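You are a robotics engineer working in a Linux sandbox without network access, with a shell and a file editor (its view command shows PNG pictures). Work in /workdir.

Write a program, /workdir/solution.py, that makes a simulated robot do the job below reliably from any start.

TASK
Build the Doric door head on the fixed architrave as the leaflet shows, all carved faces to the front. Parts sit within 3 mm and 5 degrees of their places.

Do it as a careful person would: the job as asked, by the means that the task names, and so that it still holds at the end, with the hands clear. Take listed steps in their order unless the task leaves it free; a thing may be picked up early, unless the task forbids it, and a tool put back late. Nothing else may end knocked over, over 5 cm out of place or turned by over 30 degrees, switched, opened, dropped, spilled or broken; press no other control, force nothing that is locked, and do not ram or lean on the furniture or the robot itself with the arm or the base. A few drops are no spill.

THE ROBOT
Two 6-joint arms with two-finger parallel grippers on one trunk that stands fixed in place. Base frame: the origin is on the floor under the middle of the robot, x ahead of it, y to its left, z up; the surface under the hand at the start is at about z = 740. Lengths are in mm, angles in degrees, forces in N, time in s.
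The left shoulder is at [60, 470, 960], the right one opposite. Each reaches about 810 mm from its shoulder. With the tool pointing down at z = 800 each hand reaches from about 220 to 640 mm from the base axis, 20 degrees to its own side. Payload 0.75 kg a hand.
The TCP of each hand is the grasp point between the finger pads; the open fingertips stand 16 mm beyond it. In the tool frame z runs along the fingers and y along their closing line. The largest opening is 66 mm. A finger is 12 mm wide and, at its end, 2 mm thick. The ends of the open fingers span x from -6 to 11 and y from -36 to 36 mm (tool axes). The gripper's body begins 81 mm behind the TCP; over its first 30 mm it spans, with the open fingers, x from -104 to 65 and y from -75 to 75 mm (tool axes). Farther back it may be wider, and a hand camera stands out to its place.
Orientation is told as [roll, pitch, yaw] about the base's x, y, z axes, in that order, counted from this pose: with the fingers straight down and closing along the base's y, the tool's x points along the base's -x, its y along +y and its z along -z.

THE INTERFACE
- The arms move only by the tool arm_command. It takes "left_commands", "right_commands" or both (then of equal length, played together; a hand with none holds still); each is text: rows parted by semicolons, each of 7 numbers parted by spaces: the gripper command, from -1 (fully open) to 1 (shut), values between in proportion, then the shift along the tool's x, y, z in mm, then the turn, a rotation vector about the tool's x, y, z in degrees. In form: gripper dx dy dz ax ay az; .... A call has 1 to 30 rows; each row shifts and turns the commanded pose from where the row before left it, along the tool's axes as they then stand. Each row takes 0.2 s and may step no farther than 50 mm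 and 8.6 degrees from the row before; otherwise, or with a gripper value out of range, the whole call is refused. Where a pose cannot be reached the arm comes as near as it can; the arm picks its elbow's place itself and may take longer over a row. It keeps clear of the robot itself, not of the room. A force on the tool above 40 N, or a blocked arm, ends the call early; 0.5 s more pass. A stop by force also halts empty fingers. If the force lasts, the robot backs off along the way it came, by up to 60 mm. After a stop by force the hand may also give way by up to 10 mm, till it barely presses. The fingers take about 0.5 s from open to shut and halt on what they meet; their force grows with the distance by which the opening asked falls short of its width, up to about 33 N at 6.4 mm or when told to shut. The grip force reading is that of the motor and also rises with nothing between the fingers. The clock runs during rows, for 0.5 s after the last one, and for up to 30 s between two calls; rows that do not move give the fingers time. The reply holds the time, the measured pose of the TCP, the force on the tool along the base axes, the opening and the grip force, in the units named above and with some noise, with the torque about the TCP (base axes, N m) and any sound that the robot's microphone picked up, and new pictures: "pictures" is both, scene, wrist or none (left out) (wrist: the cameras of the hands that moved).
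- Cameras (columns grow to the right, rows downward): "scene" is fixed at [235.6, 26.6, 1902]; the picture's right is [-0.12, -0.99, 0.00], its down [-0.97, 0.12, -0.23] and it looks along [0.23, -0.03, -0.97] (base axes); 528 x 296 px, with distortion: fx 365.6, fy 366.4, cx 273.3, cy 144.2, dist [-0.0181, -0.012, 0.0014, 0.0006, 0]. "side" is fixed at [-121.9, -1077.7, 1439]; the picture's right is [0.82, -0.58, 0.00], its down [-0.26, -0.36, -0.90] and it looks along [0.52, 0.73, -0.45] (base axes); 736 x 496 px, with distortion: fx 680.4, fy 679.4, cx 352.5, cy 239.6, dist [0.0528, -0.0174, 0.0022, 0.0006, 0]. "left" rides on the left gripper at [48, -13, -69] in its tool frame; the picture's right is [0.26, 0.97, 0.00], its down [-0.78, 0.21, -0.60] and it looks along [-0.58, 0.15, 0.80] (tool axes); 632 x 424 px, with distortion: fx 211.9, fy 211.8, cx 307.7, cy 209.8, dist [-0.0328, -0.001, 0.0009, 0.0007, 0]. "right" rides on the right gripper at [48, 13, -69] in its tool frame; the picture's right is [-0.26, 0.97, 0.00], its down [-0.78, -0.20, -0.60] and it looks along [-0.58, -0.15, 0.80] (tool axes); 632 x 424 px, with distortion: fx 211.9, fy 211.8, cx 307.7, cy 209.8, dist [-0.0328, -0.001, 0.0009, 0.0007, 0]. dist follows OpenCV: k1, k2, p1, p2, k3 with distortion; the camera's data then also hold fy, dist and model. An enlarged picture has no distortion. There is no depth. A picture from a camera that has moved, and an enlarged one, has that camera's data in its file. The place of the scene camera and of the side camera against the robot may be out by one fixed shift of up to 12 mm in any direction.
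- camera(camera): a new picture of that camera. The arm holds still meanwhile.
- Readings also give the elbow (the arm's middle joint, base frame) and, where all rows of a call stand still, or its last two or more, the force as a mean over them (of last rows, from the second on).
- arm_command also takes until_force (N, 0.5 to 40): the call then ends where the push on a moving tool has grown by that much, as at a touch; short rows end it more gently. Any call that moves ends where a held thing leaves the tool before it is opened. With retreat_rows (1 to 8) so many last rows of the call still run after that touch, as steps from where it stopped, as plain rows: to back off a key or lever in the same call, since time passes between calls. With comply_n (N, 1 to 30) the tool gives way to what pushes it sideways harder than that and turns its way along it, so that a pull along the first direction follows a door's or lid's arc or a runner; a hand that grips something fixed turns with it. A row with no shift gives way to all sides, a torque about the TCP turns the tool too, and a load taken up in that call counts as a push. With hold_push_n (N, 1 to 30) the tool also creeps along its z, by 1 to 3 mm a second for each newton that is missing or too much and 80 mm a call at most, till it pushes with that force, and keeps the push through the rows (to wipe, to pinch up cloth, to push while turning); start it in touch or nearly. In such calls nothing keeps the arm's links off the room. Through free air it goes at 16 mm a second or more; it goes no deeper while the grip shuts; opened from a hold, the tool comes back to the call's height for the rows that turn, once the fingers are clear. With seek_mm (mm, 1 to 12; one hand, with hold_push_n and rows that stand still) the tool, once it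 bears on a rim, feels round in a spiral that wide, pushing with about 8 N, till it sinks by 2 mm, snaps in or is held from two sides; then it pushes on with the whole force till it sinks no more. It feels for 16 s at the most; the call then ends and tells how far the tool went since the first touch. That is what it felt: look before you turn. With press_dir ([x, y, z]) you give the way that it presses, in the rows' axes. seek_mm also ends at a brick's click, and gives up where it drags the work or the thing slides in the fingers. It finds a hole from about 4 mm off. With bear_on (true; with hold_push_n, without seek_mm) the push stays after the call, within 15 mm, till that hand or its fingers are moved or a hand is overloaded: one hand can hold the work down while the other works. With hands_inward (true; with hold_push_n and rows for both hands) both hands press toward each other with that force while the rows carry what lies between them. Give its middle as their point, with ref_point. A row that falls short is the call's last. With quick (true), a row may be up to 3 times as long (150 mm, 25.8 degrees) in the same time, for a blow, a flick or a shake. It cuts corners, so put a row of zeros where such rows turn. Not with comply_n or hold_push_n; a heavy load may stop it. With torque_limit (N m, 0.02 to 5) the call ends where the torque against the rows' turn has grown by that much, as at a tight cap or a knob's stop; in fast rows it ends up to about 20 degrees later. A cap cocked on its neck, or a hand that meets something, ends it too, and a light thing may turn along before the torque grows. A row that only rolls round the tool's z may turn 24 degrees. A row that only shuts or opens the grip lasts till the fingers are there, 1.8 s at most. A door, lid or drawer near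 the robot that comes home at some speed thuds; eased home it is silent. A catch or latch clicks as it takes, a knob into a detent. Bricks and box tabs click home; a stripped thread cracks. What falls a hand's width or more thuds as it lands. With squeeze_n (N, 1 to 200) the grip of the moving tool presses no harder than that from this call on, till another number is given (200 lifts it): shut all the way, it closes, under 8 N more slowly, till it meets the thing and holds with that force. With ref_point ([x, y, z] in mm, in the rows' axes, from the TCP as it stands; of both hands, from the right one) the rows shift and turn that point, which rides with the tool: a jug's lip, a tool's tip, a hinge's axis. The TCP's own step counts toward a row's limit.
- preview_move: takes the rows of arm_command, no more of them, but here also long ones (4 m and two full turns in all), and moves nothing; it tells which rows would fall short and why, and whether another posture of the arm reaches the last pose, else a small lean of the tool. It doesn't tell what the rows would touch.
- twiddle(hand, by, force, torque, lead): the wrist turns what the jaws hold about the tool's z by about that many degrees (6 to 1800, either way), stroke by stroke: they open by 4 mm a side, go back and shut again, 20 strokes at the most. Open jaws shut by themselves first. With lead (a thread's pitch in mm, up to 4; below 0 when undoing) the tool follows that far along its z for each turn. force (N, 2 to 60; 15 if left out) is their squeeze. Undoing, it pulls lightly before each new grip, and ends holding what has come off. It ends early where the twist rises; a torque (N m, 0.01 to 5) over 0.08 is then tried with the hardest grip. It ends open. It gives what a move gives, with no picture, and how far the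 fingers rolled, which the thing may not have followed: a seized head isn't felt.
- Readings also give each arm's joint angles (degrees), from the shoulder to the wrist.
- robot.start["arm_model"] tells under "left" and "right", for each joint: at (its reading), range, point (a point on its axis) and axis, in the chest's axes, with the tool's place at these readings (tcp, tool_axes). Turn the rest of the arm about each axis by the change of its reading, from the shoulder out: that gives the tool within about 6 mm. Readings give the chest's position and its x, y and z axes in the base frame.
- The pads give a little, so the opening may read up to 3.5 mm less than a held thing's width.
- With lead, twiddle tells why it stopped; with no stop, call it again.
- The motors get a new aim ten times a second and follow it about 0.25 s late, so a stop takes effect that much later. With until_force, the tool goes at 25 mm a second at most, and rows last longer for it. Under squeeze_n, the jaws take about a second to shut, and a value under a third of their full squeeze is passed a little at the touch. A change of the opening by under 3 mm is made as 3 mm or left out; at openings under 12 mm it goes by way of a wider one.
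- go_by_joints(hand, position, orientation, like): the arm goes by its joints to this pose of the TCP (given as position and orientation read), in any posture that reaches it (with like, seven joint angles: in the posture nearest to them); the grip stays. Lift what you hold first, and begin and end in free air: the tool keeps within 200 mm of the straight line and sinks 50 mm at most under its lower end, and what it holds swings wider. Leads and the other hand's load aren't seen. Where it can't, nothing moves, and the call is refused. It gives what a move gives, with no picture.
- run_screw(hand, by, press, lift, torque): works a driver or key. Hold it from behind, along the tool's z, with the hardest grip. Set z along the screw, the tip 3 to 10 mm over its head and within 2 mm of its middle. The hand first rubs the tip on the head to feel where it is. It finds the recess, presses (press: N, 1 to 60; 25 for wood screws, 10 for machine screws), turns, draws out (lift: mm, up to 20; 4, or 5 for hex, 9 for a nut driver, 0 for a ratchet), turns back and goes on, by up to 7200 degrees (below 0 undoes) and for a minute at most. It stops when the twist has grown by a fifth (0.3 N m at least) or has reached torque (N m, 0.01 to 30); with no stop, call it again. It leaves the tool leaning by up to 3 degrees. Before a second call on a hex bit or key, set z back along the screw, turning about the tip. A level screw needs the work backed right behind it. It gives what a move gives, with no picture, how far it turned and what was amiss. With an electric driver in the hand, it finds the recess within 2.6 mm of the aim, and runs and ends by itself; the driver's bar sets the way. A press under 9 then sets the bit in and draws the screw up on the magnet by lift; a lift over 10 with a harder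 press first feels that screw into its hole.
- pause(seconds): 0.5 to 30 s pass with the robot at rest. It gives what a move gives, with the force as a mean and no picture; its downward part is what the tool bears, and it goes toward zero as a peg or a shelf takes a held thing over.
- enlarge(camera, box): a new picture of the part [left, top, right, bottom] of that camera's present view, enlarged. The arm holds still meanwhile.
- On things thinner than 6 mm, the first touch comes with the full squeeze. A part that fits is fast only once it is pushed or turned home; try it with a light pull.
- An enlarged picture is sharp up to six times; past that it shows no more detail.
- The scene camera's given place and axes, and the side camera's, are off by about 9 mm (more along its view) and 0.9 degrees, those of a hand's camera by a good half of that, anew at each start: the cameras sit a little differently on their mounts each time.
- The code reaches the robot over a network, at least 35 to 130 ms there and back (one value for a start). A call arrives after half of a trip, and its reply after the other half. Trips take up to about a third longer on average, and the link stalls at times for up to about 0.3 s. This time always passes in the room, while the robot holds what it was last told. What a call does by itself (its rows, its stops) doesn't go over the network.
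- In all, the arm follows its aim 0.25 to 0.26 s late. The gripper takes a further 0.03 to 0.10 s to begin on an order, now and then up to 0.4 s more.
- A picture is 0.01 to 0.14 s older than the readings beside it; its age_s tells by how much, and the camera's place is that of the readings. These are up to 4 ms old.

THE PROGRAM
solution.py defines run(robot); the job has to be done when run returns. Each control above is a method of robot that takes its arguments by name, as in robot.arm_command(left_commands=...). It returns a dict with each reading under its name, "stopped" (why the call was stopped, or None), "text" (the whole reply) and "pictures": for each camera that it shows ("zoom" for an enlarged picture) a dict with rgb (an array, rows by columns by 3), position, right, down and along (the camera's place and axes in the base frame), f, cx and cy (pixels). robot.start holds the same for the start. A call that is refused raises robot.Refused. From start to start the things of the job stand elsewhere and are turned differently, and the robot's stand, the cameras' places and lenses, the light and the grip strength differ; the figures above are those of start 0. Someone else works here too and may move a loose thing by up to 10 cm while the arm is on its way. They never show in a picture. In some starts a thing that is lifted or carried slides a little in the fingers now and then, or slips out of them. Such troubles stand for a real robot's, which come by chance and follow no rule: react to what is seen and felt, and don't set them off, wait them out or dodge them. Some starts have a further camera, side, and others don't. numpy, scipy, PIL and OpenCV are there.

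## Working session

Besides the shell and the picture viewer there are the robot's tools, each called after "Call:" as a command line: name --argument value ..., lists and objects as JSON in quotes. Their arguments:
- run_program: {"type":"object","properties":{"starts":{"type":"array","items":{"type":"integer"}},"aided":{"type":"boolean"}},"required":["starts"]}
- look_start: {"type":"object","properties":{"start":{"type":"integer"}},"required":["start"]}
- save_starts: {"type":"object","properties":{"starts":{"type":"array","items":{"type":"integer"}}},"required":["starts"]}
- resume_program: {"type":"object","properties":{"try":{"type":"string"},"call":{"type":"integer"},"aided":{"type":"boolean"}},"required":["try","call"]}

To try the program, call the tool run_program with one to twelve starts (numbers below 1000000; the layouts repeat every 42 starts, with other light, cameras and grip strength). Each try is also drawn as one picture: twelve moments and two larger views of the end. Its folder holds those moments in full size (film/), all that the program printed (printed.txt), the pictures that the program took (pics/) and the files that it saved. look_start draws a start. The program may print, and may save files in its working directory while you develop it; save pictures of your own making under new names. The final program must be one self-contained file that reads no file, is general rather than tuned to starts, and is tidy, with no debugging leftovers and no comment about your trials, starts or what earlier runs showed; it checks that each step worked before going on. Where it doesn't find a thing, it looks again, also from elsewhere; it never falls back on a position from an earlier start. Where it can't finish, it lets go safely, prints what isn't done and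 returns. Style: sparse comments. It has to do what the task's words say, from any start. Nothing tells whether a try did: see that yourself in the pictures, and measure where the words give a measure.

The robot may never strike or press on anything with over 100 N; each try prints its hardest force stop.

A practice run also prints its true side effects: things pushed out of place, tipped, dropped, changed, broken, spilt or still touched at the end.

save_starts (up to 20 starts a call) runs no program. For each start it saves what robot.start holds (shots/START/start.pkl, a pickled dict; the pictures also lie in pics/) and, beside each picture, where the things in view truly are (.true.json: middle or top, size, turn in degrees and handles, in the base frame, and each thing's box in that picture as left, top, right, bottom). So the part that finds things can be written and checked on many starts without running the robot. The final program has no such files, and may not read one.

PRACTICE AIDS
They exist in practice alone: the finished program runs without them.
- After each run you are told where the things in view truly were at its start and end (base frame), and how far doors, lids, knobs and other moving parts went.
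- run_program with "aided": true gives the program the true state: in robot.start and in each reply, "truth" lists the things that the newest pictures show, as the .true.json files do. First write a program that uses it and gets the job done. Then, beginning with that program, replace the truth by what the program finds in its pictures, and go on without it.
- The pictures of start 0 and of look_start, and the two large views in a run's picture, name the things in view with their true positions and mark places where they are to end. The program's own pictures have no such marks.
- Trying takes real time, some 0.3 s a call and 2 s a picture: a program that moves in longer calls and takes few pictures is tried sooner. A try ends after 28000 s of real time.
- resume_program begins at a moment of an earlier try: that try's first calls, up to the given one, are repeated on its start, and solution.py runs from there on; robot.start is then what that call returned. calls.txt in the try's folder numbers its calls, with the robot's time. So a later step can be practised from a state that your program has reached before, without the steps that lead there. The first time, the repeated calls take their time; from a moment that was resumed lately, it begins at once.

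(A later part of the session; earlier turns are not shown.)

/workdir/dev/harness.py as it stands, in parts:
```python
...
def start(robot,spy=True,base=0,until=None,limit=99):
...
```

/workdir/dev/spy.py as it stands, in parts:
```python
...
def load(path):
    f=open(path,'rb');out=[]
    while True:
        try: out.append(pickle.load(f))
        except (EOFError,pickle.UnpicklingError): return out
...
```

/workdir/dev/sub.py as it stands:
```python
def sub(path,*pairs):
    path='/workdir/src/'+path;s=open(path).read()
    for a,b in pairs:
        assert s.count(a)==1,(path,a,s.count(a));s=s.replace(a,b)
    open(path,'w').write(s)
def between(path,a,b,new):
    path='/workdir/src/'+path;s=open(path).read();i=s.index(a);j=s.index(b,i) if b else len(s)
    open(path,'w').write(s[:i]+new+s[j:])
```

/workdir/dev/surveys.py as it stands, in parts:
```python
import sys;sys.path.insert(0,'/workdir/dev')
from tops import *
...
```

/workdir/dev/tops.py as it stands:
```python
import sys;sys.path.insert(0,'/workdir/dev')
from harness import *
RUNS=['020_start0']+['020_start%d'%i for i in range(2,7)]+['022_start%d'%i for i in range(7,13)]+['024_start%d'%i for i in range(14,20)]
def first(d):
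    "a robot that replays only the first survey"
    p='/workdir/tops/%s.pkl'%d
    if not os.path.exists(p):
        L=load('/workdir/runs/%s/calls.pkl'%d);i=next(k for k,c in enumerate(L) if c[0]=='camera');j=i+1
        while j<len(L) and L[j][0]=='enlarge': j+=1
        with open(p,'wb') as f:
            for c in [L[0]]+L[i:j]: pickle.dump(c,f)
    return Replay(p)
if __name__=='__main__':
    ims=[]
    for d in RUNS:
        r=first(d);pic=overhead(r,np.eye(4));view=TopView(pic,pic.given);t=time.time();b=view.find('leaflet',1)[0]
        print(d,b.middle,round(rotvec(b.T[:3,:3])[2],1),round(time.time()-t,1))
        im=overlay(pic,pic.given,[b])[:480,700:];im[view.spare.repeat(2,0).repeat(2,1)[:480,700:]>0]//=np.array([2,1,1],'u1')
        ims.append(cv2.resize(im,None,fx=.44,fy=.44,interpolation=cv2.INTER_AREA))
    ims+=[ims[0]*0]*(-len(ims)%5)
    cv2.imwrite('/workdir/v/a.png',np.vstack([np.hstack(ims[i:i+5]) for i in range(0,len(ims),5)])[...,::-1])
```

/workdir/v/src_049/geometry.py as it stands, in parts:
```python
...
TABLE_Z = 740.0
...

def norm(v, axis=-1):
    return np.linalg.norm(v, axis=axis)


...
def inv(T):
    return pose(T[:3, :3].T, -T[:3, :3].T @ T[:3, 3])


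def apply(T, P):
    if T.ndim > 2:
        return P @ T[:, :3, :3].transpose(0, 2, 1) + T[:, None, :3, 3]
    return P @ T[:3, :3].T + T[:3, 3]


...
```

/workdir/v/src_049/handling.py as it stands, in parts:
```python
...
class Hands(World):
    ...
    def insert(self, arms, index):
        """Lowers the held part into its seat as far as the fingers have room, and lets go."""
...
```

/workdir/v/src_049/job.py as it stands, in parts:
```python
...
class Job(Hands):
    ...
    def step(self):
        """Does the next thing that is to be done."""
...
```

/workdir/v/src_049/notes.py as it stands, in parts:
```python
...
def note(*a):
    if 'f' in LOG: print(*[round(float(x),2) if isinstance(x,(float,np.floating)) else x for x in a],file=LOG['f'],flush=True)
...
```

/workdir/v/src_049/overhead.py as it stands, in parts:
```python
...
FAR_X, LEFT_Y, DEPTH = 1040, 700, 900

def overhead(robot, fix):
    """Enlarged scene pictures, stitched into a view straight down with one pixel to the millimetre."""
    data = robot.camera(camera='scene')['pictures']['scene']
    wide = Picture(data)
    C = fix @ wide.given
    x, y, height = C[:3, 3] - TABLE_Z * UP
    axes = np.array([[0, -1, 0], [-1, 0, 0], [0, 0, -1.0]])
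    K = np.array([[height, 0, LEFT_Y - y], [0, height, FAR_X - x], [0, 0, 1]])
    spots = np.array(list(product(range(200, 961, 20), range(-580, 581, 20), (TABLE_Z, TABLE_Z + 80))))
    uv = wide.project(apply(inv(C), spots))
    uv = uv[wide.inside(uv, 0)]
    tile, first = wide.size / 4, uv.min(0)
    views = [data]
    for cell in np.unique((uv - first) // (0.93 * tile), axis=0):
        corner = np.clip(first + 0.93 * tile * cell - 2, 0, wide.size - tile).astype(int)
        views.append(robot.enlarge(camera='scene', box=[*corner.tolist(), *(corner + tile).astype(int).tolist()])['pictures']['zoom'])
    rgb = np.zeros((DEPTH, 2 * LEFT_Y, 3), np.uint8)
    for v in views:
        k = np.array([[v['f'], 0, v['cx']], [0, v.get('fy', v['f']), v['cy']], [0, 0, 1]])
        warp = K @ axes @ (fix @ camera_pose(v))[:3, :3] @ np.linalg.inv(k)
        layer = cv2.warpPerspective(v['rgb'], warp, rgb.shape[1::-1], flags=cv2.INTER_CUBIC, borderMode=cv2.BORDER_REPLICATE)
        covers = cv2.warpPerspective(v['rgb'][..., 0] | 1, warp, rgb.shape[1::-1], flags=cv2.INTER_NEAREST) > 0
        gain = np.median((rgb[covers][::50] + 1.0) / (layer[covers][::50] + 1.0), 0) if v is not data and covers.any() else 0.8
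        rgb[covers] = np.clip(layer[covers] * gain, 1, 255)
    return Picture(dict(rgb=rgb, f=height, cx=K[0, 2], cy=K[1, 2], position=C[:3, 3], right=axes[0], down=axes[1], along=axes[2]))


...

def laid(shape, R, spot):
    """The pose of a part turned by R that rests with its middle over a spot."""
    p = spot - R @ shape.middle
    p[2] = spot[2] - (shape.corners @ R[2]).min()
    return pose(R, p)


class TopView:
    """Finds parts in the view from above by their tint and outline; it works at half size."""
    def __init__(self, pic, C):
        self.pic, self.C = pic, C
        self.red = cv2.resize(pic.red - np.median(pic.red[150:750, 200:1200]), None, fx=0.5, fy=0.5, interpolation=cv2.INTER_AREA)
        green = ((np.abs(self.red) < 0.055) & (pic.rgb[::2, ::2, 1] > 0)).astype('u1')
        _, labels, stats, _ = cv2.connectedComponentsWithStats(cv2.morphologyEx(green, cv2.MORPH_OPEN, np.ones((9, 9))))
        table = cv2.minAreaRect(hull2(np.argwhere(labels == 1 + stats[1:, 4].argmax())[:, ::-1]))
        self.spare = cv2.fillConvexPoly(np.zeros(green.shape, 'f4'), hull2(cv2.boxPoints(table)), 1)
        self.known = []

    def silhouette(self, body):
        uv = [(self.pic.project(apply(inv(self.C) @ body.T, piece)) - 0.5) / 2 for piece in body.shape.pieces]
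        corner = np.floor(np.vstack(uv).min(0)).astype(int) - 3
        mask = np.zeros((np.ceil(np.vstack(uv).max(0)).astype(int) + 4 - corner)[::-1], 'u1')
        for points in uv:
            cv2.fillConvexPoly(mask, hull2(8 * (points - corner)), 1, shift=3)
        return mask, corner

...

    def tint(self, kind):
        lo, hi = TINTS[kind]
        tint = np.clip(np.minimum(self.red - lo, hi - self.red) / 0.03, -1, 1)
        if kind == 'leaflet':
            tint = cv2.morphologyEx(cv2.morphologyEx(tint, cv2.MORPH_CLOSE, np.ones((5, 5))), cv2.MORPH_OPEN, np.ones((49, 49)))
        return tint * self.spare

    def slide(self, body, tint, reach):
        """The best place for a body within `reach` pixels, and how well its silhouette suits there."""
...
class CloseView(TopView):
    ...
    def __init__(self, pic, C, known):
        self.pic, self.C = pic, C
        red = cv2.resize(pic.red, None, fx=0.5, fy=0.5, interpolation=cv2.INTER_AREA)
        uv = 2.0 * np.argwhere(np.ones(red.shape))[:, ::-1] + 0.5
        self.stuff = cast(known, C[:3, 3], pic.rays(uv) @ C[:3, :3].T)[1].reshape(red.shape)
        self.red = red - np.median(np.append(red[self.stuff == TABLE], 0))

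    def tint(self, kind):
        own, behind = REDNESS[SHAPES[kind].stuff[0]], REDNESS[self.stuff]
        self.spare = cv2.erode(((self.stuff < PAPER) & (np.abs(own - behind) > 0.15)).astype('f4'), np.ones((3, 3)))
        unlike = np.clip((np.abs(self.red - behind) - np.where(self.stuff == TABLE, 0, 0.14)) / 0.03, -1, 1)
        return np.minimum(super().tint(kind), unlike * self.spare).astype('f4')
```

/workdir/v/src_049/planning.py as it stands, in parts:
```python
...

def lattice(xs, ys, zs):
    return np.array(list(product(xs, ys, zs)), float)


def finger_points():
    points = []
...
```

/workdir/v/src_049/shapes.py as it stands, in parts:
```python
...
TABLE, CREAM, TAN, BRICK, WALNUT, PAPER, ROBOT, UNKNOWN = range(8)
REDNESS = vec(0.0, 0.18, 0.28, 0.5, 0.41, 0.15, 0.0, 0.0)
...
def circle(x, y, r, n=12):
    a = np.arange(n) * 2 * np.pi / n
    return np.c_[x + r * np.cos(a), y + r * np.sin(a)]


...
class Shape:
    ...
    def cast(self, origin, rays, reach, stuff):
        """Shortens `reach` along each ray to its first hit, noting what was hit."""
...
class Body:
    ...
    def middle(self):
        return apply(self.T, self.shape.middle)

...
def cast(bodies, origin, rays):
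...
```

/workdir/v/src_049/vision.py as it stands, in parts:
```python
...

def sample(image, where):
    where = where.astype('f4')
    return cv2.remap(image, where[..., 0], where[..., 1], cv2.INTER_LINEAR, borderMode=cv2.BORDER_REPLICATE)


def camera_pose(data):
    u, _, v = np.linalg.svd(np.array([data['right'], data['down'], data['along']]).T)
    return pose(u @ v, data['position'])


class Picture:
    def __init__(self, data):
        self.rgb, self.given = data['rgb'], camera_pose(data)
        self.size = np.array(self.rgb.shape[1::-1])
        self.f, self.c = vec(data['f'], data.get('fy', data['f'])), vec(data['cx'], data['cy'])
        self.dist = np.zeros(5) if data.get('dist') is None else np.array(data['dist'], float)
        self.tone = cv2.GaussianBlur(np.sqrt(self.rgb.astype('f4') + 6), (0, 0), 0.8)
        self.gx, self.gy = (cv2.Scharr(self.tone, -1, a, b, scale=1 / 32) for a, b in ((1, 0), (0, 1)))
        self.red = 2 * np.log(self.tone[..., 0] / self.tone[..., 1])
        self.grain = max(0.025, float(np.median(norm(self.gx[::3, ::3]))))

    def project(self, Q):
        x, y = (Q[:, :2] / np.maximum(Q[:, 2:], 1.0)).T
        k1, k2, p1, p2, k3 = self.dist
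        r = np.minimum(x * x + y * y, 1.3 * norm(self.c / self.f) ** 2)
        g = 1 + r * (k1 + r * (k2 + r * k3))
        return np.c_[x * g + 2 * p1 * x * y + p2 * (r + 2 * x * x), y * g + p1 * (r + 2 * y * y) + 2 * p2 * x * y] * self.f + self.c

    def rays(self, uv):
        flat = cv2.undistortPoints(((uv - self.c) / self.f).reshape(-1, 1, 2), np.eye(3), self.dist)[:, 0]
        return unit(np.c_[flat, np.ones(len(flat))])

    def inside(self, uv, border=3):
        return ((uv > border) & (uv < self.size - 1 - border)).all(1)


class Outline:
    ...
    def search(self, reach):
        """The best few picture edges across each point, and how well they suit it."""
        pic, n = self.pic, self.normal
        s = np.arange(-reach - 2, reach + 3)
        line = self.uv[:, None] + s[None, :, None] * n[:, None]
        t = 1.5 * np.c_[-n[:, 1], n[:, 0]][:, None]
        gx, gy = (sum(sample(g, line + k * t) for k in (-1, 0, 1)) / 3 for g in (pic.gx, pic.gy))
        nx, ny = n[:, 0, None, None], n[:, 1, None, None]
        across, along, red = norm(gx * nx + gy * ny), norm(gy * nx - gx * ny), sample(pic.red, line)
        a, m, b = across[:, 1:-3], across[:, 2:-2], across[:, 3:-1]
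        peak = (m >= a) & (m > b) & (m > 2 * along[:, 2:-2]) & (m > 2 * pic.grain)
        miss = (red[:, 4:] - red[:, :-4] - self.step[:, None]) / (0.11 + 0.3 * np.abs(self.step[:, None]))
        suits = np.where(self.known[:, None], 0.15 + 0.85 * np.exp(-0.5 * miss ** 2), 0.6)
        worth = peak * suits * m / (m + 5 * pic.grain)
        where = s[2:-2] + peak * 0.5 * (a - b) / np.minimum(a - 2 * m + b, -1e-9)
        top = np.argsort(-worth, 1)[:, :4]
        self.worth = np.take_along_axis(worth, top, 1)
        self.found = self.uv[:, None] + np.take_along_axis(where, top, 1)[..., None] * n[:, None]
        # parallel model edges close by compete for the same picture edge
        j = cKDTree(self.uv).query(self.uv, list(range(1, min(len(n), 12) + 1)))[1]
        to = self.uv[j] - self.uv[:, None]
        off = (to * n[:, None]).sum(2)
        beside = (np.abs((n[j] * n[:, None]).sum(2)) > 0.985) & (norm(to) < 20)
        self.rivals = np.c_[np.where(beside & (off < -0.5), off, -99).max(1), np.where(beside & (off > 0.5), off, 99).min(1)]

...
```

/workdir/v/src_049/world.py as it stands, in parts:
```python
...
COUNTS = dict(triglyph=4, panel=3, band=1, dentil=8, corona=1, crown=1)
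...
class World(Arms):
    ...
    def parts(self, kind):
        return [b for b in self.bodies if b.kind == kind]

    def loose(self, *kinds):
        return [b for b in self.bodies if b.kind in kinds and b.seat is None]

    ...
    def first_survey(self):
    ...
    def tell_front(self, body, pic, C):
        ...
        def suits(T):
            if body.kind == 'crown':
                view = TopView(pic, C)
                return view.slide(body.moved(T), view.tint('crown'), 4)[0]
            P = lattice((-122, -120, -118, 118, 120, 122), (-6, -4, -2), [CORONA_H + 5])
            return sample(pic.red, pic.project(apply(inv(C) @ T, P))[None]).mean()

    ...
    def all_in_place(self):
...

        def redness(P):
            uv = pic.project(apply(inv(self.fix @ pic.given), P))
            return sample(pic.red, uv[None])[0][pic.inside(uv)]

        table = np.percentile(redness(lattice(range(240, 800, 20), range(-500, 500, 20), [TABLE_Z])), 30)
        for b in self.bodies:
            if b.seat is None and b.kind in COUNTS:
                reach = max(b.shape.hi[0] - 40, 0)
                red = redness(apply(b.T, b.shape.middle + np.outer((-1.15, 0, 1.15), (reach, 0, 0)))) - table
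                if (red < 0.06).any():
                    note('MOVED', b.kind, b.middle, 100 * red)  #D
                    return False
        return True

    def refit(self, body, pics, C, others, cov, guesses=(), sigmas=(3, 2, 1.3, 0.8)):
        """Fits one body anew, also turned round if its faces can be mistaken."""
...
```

View /workdir/v/top_056_start197.jpg

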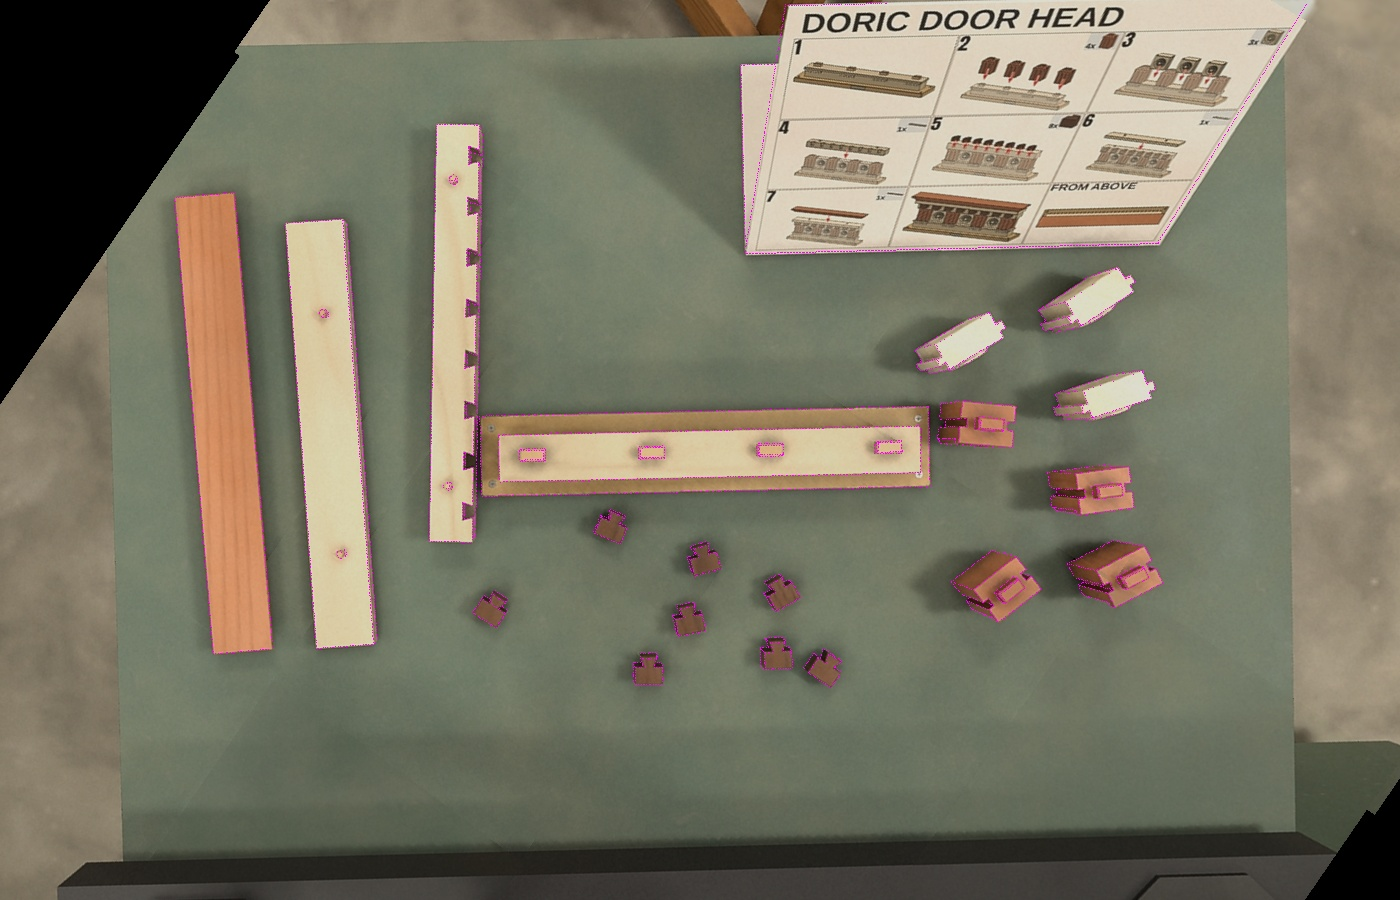

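```bash
cd /workdir && cat dev/sub.py; cat dev/draw.py | head -30; python - <<'E'
import sys;sys.path.insert(0,'/workdir/dev')
from sub import *
sub('vision.py',
("""        self.grain = max(""","""        self.glare = cv2.GaussianBlur((self.rgb[..., 0] > GLARE).astype('f4'), (0, 0), 0.8)
        self.grain = max("""),
("""    def project(self, Q):""","""    def redness(self, table):
        \"\"\"The redness beyond the table's; what is so bright that its red is cut off is at least as red as cream.\"\"\"
        return np.maximum(self.red - table, np.where(self.glare > 0.5, REDNESS[CREAM], -9)).astype('f4')

    def project(self, Q):"""),
("""def sample(image, where):""","""GLARE = 248


def sample(image, where):"""),
("""        miss = (red[:, 4:] - red[:, :-4] - self.step[:, None]) / (0.11 + 0.3 * np.abs(self.step[:, None]))
""","""        miss, hidden = red[:, 4:] - red[:, :-4] - self.step[:, None], 0.3 * sample(pic.glare, line)
        miss = (miss - np.clip(miss, -hidden[:, 4:], hidden[:, :-4])) / (0.11 + 0.3 * np.abs(self.step[:, None]))
"""))
sub('overhead.py',
("""    rgb = np.zeros((DEPTH, 2 * LEFT_Y, 3), np.uint8)
    for v in views:
        k = np.array([[v['f'], 0, v['cx']], [0, v.get('fy', v['f']), v['cy']], [0, 0, 1]])
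        warp = K @ axes @ (fix @ camera_pose(v))[:3, :3] @ np.linalg.inv(k)
        layer = cv2.warpPerspective(v['rgb'], warp, rgb.shape[1::-1], flags=cv2.INTER_CUBIC, borderMode=cv2.BORDER_REPLICATE)
        covers = cv2.warpPerspective(v['rgb'][..., 0] | 1, warp, rgb.shape[1::-1], flags=cv2.INTER_NEAREST) > 0
        gain = np.median((rgb[covers][::50] + 1.0) / (layer[covers][::50] + 1.0), 0) if v is not data and covers.any() else 0.8
        rgb[covers] = np.clip(layer[covers] * gain, 1, 255)
""","""
    def warped(v, image, flags=cv2.INTER_CUBIC, border=cv2.BORDER_REPLICATE):
        k = np.array([[v['f'], 0, v['cx']], [0, v.get('fy', v['f']), v['cy']], [0, 0, 1]])
        warp = K @ axes @ (fix @ camera_pose(v))[:3, :3] @ np.linalg.inv(k)
        return cv2.warpPerspective(image, warp, (2 * LEFT_Y, DEPTH), flags=flags, borderMode=border)

    table = table_redness(wide, C)
    under, ratio = warped(data, wide.rgb), warped(data, np.exp(wide.redness(table) + table))
    rgb = np.zeros_like(under)
    for v in views:
        covers = warped(v, v['rgb'][..., 0] | 1, cv2.INTER_NEAREST, cv2.BORDER_CONSTANT) > 0
        layer, below = warped(v, v['rgb'])[covers] + 6.0, under[covers] + 6.0
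        cut = layer > GLARE + 6
        sound = ~cut.any(1) & (below.max(1) < GLARE)
        if sound.any():
            # each picture has its own exposure; channels that are cut off get the wide picture's colour
            layer *= np.median(below[sound][::20] / layer[sound][::20], 0)
            least = np.c_[layer[:, 1] * ratio[covers], layer[:, 0] / ratio[covers], layer[:, 2]]
            rgb[covers] = np.clip(0.75 * np.maximum(layer, least * cut) - 6, 1, 255)
"""),
("""def overhead(robot, fix):""","""def table_redness(pic, C):
    uv = pic.project(apply(inv(C), np.array(list(product(range(240, 800, 20), range(-500, 500, 20), [TABLE_Z])))))
    return float(np.percentile(sample(pic.red, uv[None])[0][pic.inside(uv)], 35))


def overhead(robot, fix):"""),
("""        red = cv2.resize(pic.red, None, fx=0.5, fy=0.5, interpolation=cv2.INTER_AREA)
        uv = 2.0""","""        red = cv2.resize(pic.red, None, fx=0.5, fy=0.5, interpolation=cv2.INTER_AREA)
        uv = 2.0"""),
("""        self.red = red - np.median(np.append(red[self.stuff == TABLE], 0))""",
"""        table = np.median(np.append(red[self.stuff == TABLE], 0))
        self.red = cv2.resize(pic.redness(table), None, fx=0.5, fy=0.5, interpolation=cv2.INTER_AREA)"""))
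sub('world.py',
("""
        def redness(P):
            uv = pic.project(apply(inv(self.fix @ pic.given), P))
            return sample(pic.red, uv[None])[0][pic.inside(uv)]

        table = np.percentile(redness(lattice(range(240, 800, 20), range(-500, 500, 20), [TABLE_Z])), 30)
        for b in self.bodies:
            if b.seat is None and b.kind in COUNTS:
                reach = max(b.shape.hi[0] - 40, 0)
                red = redness(apply(b.T, b.shape.middle + np.outer((-1.15, 0, 1.15), (reach, 0, 0)))) - table
                if (red < 0.06).any():
                    note('MOVED', b.kind, b.middle, 100 * red)  #D
                    return False
        return True
""","""        C = self.fix @ pic.given
        redness = pic.redness(table_redness(pic, C))
        for b in self.loose(*COUNTS):
            reach = max(b.shape.hi[0] - 40, 0)
            uv = pic.project(apply(inv(C) @ b.T, b.shape.middle + np.outer((-1.15, 0, 1.15), (reach, 0, 0))))
            if (sample(redness, uv[None])[0][pic.inside(uv)] < 0.06).any():
                note('MOVED', b.kind, b.middle, 100 * sample(redness, uv[None])[0])  #D
                return False
        return True
"""),
("""            return sample(pic.red, pic.project(apply(inv(C) @ T, P))[None]).mean()""",
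"""            red, _, blue = sample(pic.tone, pic.project(apply(inv(C) @ T, P))[None])[0].T
            return np.log(red / blue).mean()"""))
E
export OMP_NUM_THREADS=1 OPENBLAS_NUM_THREADS=1; time python dev/surveys.py '056_*' 049_start59 049_start52 2>&1 | cut -c1-200
```

```text
def sub(path,*pairs):
    path='/workdir/src/'+path;s=open(path).read()
    for a,b in pairs:
        assert s.count(a)==1,(path,a,s.count(a));s=s.replace(a,b)
    open(path,'w').write(s)
def between(path,a,b,new):
    path='/workdir/src/'+path;s=open(path).read();i=s.index(a);j=s.index(b,i) if b else len(s)
    open(path,'w').write(s[:i]+new+s[j:])
import sys;sys.path.insert(0,'/workdir/src')
from vision import *
def overlay(pic,C,bodies,others=(),scale=1,col=(255,0,255),im=None):
    im=cv2.resize(pic.rgb,None,fx=scale,fy=scale,interpolation=cv2.INTER_CUBIC) if im is None else im
    if not bodies: return im
    o=Outline(pic,C,bodies,others,2.0,4000)
    for u,v in (o.uv+.5)*scale-.5: im[int(round(v)),int(round(u))]=col
    return im
049_start52 True [-0.  1.  2.] lea53/53 arc70/74 cor73/75 ban68/71 cro41/42 tri35/33 pan55/51 den28/28 [38, 54] [-4, 8]
049_start59 True [  9. -20.  10.] lea59/60 arc46/56 cor69/74 ban59/71 cro19/23 tri32/38 pan48/53 den27/28 [36, 34] [2, 10]
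056_start104 True [-4.  1.  3.] lea37/37 arc55/57 cor69/72 ban56/65 cro38/40 tri39/41 pan45/46 den32/32 [43, 69] [0, 8]
056_start110 True [-8. -7.  4.] lea36/36 arc54/56 cor70/75 ban59/65 cro42/53 tri38/37 pan56/56 den34/35 [43, 75] [2, -3]
056_start127 True [-4.  5.  3.] lea42/42 arc51/59 cor63/74 ban56/66 cro65/70 tri41/41 pan56/57 den27/28 [35, 43] [0, 11]
056_start144 True [ 7. -2.  1.] lea53/54 arc55/63 cor65/70 ban59/70 cro27/34 tri34/37 pan46/49 den31/30 [42, 54] [0, 10]
056_start146 True [9. 2. 4.] lea43/45 arc48/65 cor69/74 ban56/70 cro42/44 tri28/36 pan50/56 den26/27 [41, 51] [1, 8]
056_start148 [4, 3, 1, 8, 1, 0] [  2. -14.   8.] lea46/46 arc52/55 cor65/68 ban56/59 cro0/0 tri35/36 pan42/45 den35/36 [40] [0]
056_start149 True [ 1. -8.  2.] lea36/36 arc55/59 cor77/79 ban67/68 cro43/42 tri42/44 pan59/62 den30/33 [44, 60] [0, -13]
056_start153 True [-14.  19.   4.] lea36/36 arc55/59 cor42/40 ban48/56 cro69/73 tri40/42 pan56/56 den28/30 [37, 32] [0, 6]
056_start197 True [12.  4.  9.] lea49/52 arc43/65 cor57/66 ban45/59 cro48/68 tri26/36 pan53/56 den28/28 [35, 41] [4, 5]
056_start229 True [ -3. -14.  11.] lea38/38 arc52/53 cor65/67 ban59/62 cro39/42 tri38/39 pan43/44 den28/30 [48, 69] [-2, -13]
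real	1m53.442s
user	3m38.289s
sys	0m1.268s
```

```bash
cd /workdir && python - <<'E'
import cv2,numpy as np
ims=[cv2.resize(cv2.imread('v/top_%s.jpg'%d),None,fx=.56,fy=.56,interpolation=cv2.INTER_AREA) for d in ('056_start148','049_start59','056_start144','056_start153')]
cv2.imwrite('v/b.png',np.vstack([np.hstack(ims[:2]),np.hstack(ims[2:])]))
E
```

```text
(no output)
```

View /workdir/v/b.png

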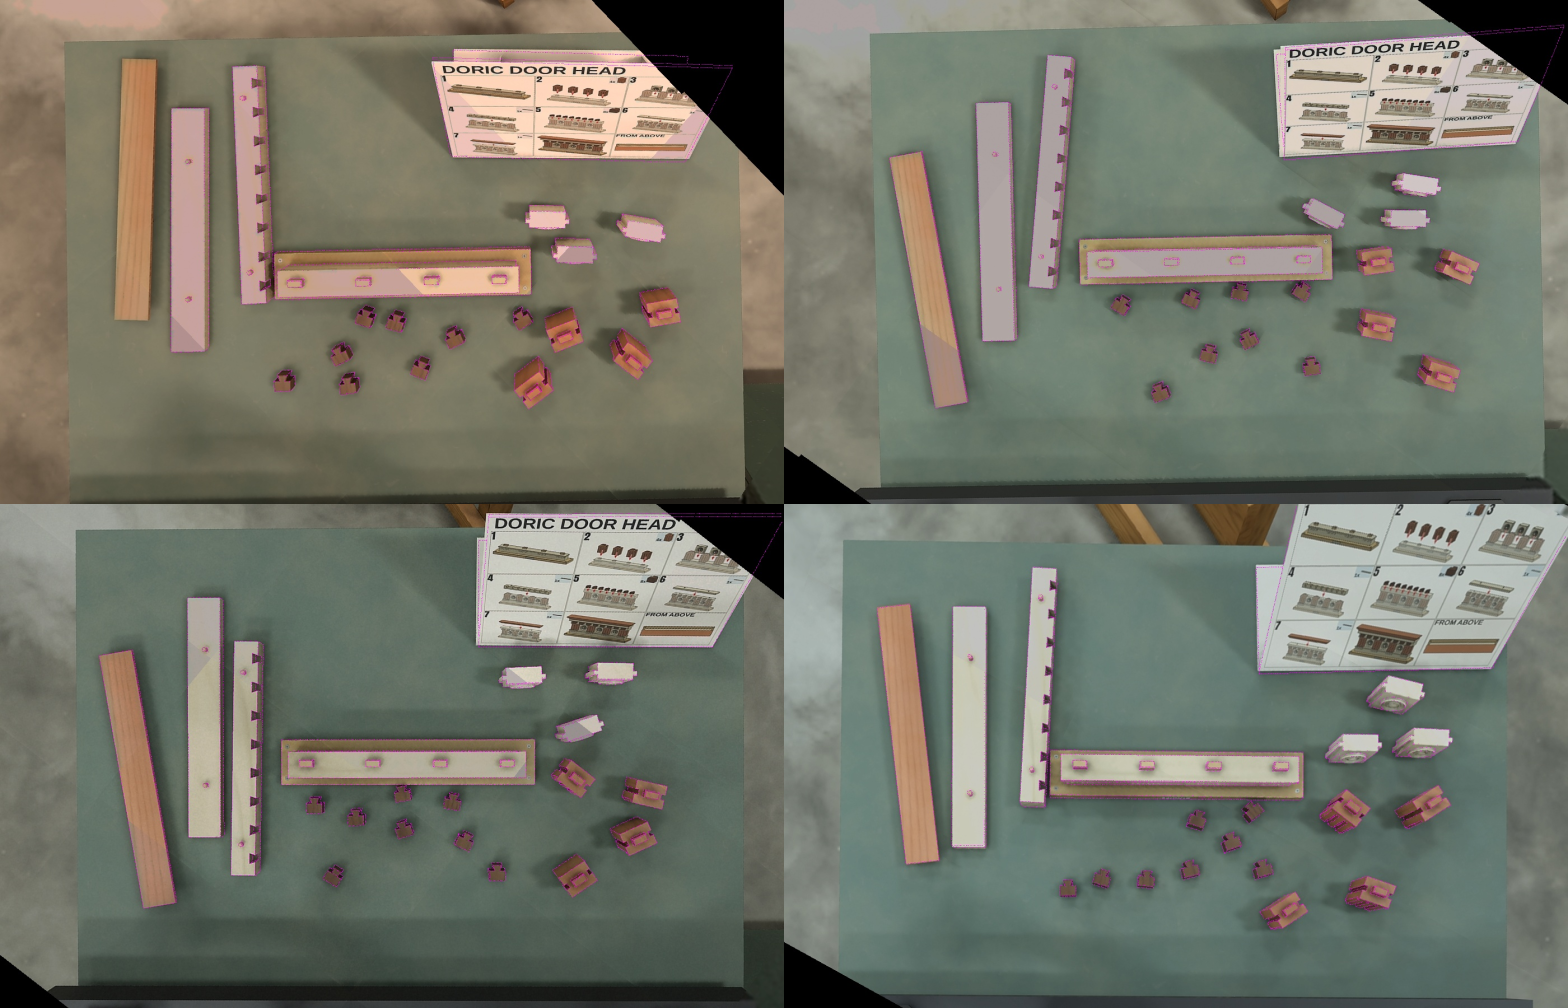

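```bash
cd /workdir && cat > dev/cast.py <<'E'
import cv2,numpy as np,glob,pickle,sys
sys.path.insert(0,'/workdir/dev')
from tops import *
rows=[]
for d in sorted(glob.glob('/workdir/shots/*')):
    p=Picture(pickle.load(open(d+'/start.pkl','rb'))['pictures']['scene']);C=p.given
    L=2*np.log(p.tone);rg,gb=L[...,0]-L[...,1],L[...,1]-L[...,2]
    uv=p.project(apply(inv(C),lattice(range(240,800,4),range(-500,560,4),[760])));uv=uv[p.inside(uv)]
    S=np.c_[[sample(a,uv[None])[0] for a in (rg,gb,L[...,1],cv2.dilate(p.rgb.max(2),np.ones((3,3))).astype('f4'),cv2.blur(norm(p.gx)+norm(p.gy),(3,3)))]].T
    S=S[S[:,4]<0.35];t=np.percentile(S[:,0],30);T=np.median(S[np.abs(S[:,0]-t)<0.02],0)
    B=S[(S[:,0]>t+0.36)&(S[:,3]<245)];Cr=S[(S[:,0]>t+0.12)&(S[:,0]<t+0.22)&(S[:,2]>T[2]+0.35)&(S[:,3]<245)]
    if len(B)>100 and len(Cr)>100: rows.append(np.r_[int(d.split('/')[-1]),T[:3],np.median(B,0)[:3],np.median(Cr,0)[:3]])
R=np.array(rows);print(len(R));np.set_printoptions(precision=3)
print('table',R[:,1:3].mean(0),R[:,1:3].std(0))
for n,c in (('brick',4),('cream',7)):
    rel=R[:,c:c+3]-R[:,1:4];print(n,'rel',rel.mean(0),rel.std(0),rel.min(0),rel.max(0))
    k=np.polyfit(R[:,c+1],R[:,c],1);print('  abs fit',k,(R[:,c]-np.polyval(k,R[:,c+1])).std())
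X=np.r_[R[:,4:6],R[:,7:9]];k=np.polyfit(X[:,1],X[:,0],1);print(k,(X[:,0]-np.polyval(k,X[:,1])).std())
E
python dev/cast.py
```

```text
Traceback (most recent call last):
  File "/workdir/dev/cast.py", line 9, in <module>
    S=np.c_[[sample(a,uv[None])[0] for a in (rg,gb,L[...,1],cv2.dilate(p.rgb.max(2),np.ones((3,3))).astype('f4'),cv2.blur(norm(p.gx)+norm(p.gy),(3,3)))]].T
             ~~~~~~^^^^^^^^^^^^
  File "/workdir/src/vision.py", line 11, in sample
    return cv2.remap(image, where[..., 0], where[..., 1], cv2.INTER_LINEAR, borderMode=cv2.BORDER_REPLICATE)
           ~~~~~~~~~^^^^^^^^^^^^^^^^^^^^^^^^^^^^^^^^^^^^^^^^^^^^^^^^^^^^^^^^^^^^^^^^^^^^^^^^^^^^^^^^^^^^^^^^
cv2.error: OpenCV(4.12.0) /io/opencv/modules/imgproc/src/imgwarp.cpp:1713: error: (-215:Assertion failed) dst.cols < SHRT_MAX && dst.rows < SHRT_MAX && src.cols < SHRT_MAX && src.rows < SHRT_MAX in function 'remap'
```

```bash
cd /workdir && sed -i 's/range(240,800,4),range(-500,560,4)/range(240,800,5),range(-500,560,5)/' dev/cast.py && python dev/cast.py
```

```text
119
table [-0.145  0.091] [0.036 0.034]
brick rel [0.452 0.188 0.179] [0.009 0.011 0.042] [0.43  0.159 0.064] [0.472 0.207 0.282]
  abs fit [0.699 0.112] 0.022862597657697326
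cream rel [0.177 0.044 0.555] [0.009 0.015 0.038] [ 0.132 -0.052  0.392] [0.192 0.059 0.663]
  abs fit [ 0.681 -0.06 ] 0.022098744115048294
[ 1.687 -0.18 ] 0.04427563810831943
```

```bash
cd /workdir && python - <<'E'
import sys;sys.path.insert(0,'/workdir/dev')
from sub import *
sub('vision.py',
("""        self.red = 2 * np.log(self.tone[..., 0] / self.tone[..., 1])
""","""        self.hue = 2 * np.log(self.tone[..., :2] / self.tone[..., 1:])
        self.red = self.hue[..., 0].copy()
"""))
between('vision.py',"    def redness(self, table):","    def project(self, Q):",'''    def redness(self, table):
        """The redness beyond the table's hue; where glare cuts the red off, the yellowness tells how red it is at least."""
        red, yellow = cv2.split(self.hue - np.float32(table))
        return np.where(self.glare > 0.5, np.maximum(red, np.clip(0.09 + 1.9 * yellow, 0.18, 0.33)), red)

''')
between('overhead.py',"def table_redness(pic, C):","def overhead(robot, fix):",'''def table_hue(pic, C):
    uv = pic.project(apply(inv(C), lattice(range(240, 800, 20), range(-500, 500, 20), [TABLE_Z])))
    hues = sample(pic.hue, uv[None])[0][pic.inside(uv)]
    return np.median(hues[hues[:, 0] < np.percentile(hues[:, 0], 70)], 0)


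''')
sub('overhead.py',
("""    table = table_redness(wide, C)
    under, ratio = warped(data, wide.rgb), warped(data, np.exp(wide.redness(table) + table))""",
"""    table = table_hue(wide, C)
    under, ratio = warped(data, wide.rgb), warped(data, np.exp(wide.redness(table) + table[0]))"""),
("np.array(list(product(range(200, 961, 20), range(-580, 581, 20), (TABLE_Z, TABLE_Z + 80))))","lattice(range(200, 961, 20), range(-580, 581, 20), (TABLE_Z, TABLE_Z + 80))"))
between('overhead.py',"        red = cv2.resize(pic.red, None, fx=0.5, fy=0.5, interpolation=cv2.INTER_AREA)\n        uv = 2.0","    def tint(self, kind):\n        own",'''        hue = halved(pic.hue)
        uv = 2.0 * np.argwhere(np.ones(hue.shape[:2]))[:, ::-1] + 0.5
        self.stuff = cast(known, C[:3, 3], pic.rays(uv) @ C[:3, :3].T)[1].reshape(hue.shape[:2])
        self.red = halved(pic.redness(np.median(np.vstack([hue[self.stuff == TABLE], (0, 0)]), 0)))

''')
sub('overhead.py',("cv2.resize(pic.red - np.median(pic.red[150:750, 200:1200]), None, fx=0.5, fy=0.5, interpolation=cv2.INTER_AREA)","halved(pic.red - np.median(pic.red[150:750, 200:1200]))"),
("def laid(shape","def halved(image):\n    return cv2.resize(image, None, fx=0.5, fy=0.5, interpolation=cv2.INTER_AREA)\n\n\ndef laid(shape"))
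sub('planning.py',("""def lattice(xs, ys, zs):
    return np.array(list(product(xs, ys, zs)), float)


""",""))
sub('geometry.py',("def norm(v, axis=-1):","""def lattice(xs, ys, zs):
    return np.array(list(product(xs, ys, zs)), float)


def norm(v, axis=-1):"""))
sub('world.py',("table_redness(pic, C)","table_hue(pic, C)"))
E
export OMP_NUM_THREADS=1 OPENBLAS_NUM_THREADS=1; time python dev/surveys.py '056_start14[468]' 056_start197 049_start59 049_start52 2>&1 | cut -c1-200;  GAIN=1.12 python dev/surveys.py '056_start14[468]' 056_start197 049_start59 049_start52 056_start153 056_start104 2>&1 | cut -c1-200
```

```text
049_start52 True [-0.  0.  2.] lea53/53 arc70/74 cor73/75 ban68/71 cro41/42 tri35/33 pan55/51 den28/28 [38, 54] [-4, 8]
049_start59 True [  9. -21.  10.] lea59/60 arc47/56 cor69/74 ban59/71 cro24/28 tri32/38 pan48/53 den27/28 [36, 39] [2, 10]
056_start144 True [ 7. -2.  1.] lea53/54 arc55/63 cor65/70 ban59/70 cro27/34 tri34/37 pan46/49 den31/30 [42, 54] [0, 10]
056_start146 True [9. 2. 4.] lea43/45 arc48/64 cor69/74 ban56/70 cro42/44 tri28/37 pan50/56 den26/27 [41, 51] [1, 8]
056_start148 True [  2. -15.   8.] lea46/46 arc53/55 cor65/68 ban56/59 cro25/24 tri35/36 pan42/45 den35/34 [40, 46] [0, -1]
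056_start197 True [12.  4.  9.] lea49/52 arc42/65 cor60/66 ban45/57 cro48/68 tri26/35 pan53/56 den28/28 [35, 41] [4, 5]
049_start52 True [-1.  1.  3.] lea53/53 arc70/74 cor73/75 ban69/71 cro30/31 tri24/24 pan56/53 den28/28 [44, 50] [-4, 8]
049_start59 True [  8. -21.  10.] lea59/60 arc44/56 cor69/73 ban59/71 cro21/25 tri24/28 pan48/54 den27/28 [27, 36] [2, 10]
056_start104 True [-5.  1.  3.] lea37/38 arc54/59 cor70/73 ban56/65 cro27/28 tri39/41 pan46/45 den32/34 [56, 60] [0, 7]
056_start144 True [ 8. -1.  1.] lea53/54 arc55/62 cor65/70 ban59/70 cro26/32 tri31/34 pan45/45 den28/30 [47, 52] [0, 10]
056_start146 True [8. 3. 4.] lea43/45 arc48/64 cor70/75 ban56/70 cro39/41 tri28/36 pan50/56 den27/27 [40, 51] [1, 8]
056_start148 True [  3. -14.   8.] lea46/46 arc55/56 cor67/72 ban59/62 cro24/25 tri33/34 pan41/45 den34/33 [60, 44] [0, -1]
056_start153 True [-14.  20.   4.] lea36/36 arc55/59 cor41/45 ban49/56 cro64/67 tri41/42 pan57/56 den28/30 [45, 33] [0, 6]
056_start197 True [12.  4.  9.] lea50/52 arc42/64 cor56/62 ban45/60 cro41/56 tri26/34 pan53/56 den28/30 [31, 39] [4, 5]
real	1m1.242s
user	1m50.241s
sys	0m1.119s
```

```bash
cd /workdir && cat > dev/crown.py <<'E'
import sys;sys.path.insert(0,'/workdir/dev')
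from tops import *
ims=[]
for d in sys.argv[1:]:
    r=first(d);J=Job(r);S={}
    notes.LOG['keep']=lambda tag,pic,C,bodies:S.update(pic=pic,C=C)
    J.first_survey();pic,C=S['pic'],S['C'];b=J.parts('crown')[0];view=TopView(pic,C)
    fit=Fit([pic],C,None,[b],{b:(b.T,LYING)},(),(1.2,0.8,0.8),200);o=fit.outlines[0]
    mask,corner=view.silhouette(b);red=view.red[corner[1]:corner[1]+mask.shape[0],corner[0]:corner[0]+mask.shape[1]][mask>0]
    print(d,'slide',view.slide(b,view.tint('crown'),3)[0],'fit',fit.score,np.percentile(red,[5,25,50,75,95]))
    u,v=pic.project(apply(inv(C),b.middle[None]))[0].astype(int)
    im=cv2.resize(pic.rgb,None,fx=2,fy=2)
    for (x,y),f in zip(o.uv,o.fit): cv2.circle(im,(int(2*x+1),int(2*y+1)),1,(int(255*(1-f)),int(255*f),0),-1)
    ims.append(np.pad(im,((500,500),(200,200),(0,0)))[2*v:2*v+1000,2*u+60:2*u+340])
cv2.imwrite('/workdir/v/b.png',np.hstack(ims)[...,::-1])
E
python dev/crown.py 056_start148 049_start59 056_start144 056_start104 056_start127
```

```text
056_start148 slide 0.5355028435587883 fit 0.41253624923741283 [0.2 0.3 0.3 0.3 0.3]
049_start59 slide 0.7111960649490356 fit 0.39146459651114845 [0.2 0.3 0.3 0.4 0.4]
056_start144 slide 0.8759735524654388 fit 0.328569981301488 [0.2 0.4 0.4 0.4 0.4]
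056_start104 slide 0.9449079632759094 fit 0.4261408552158719 [0.3 0.4 0.4 0.4 0.5]
056_start127 slide 0.9621814638376236 fit 0.7336523021073449 [0.4 0.4 0.5 0.5 0.5]
```

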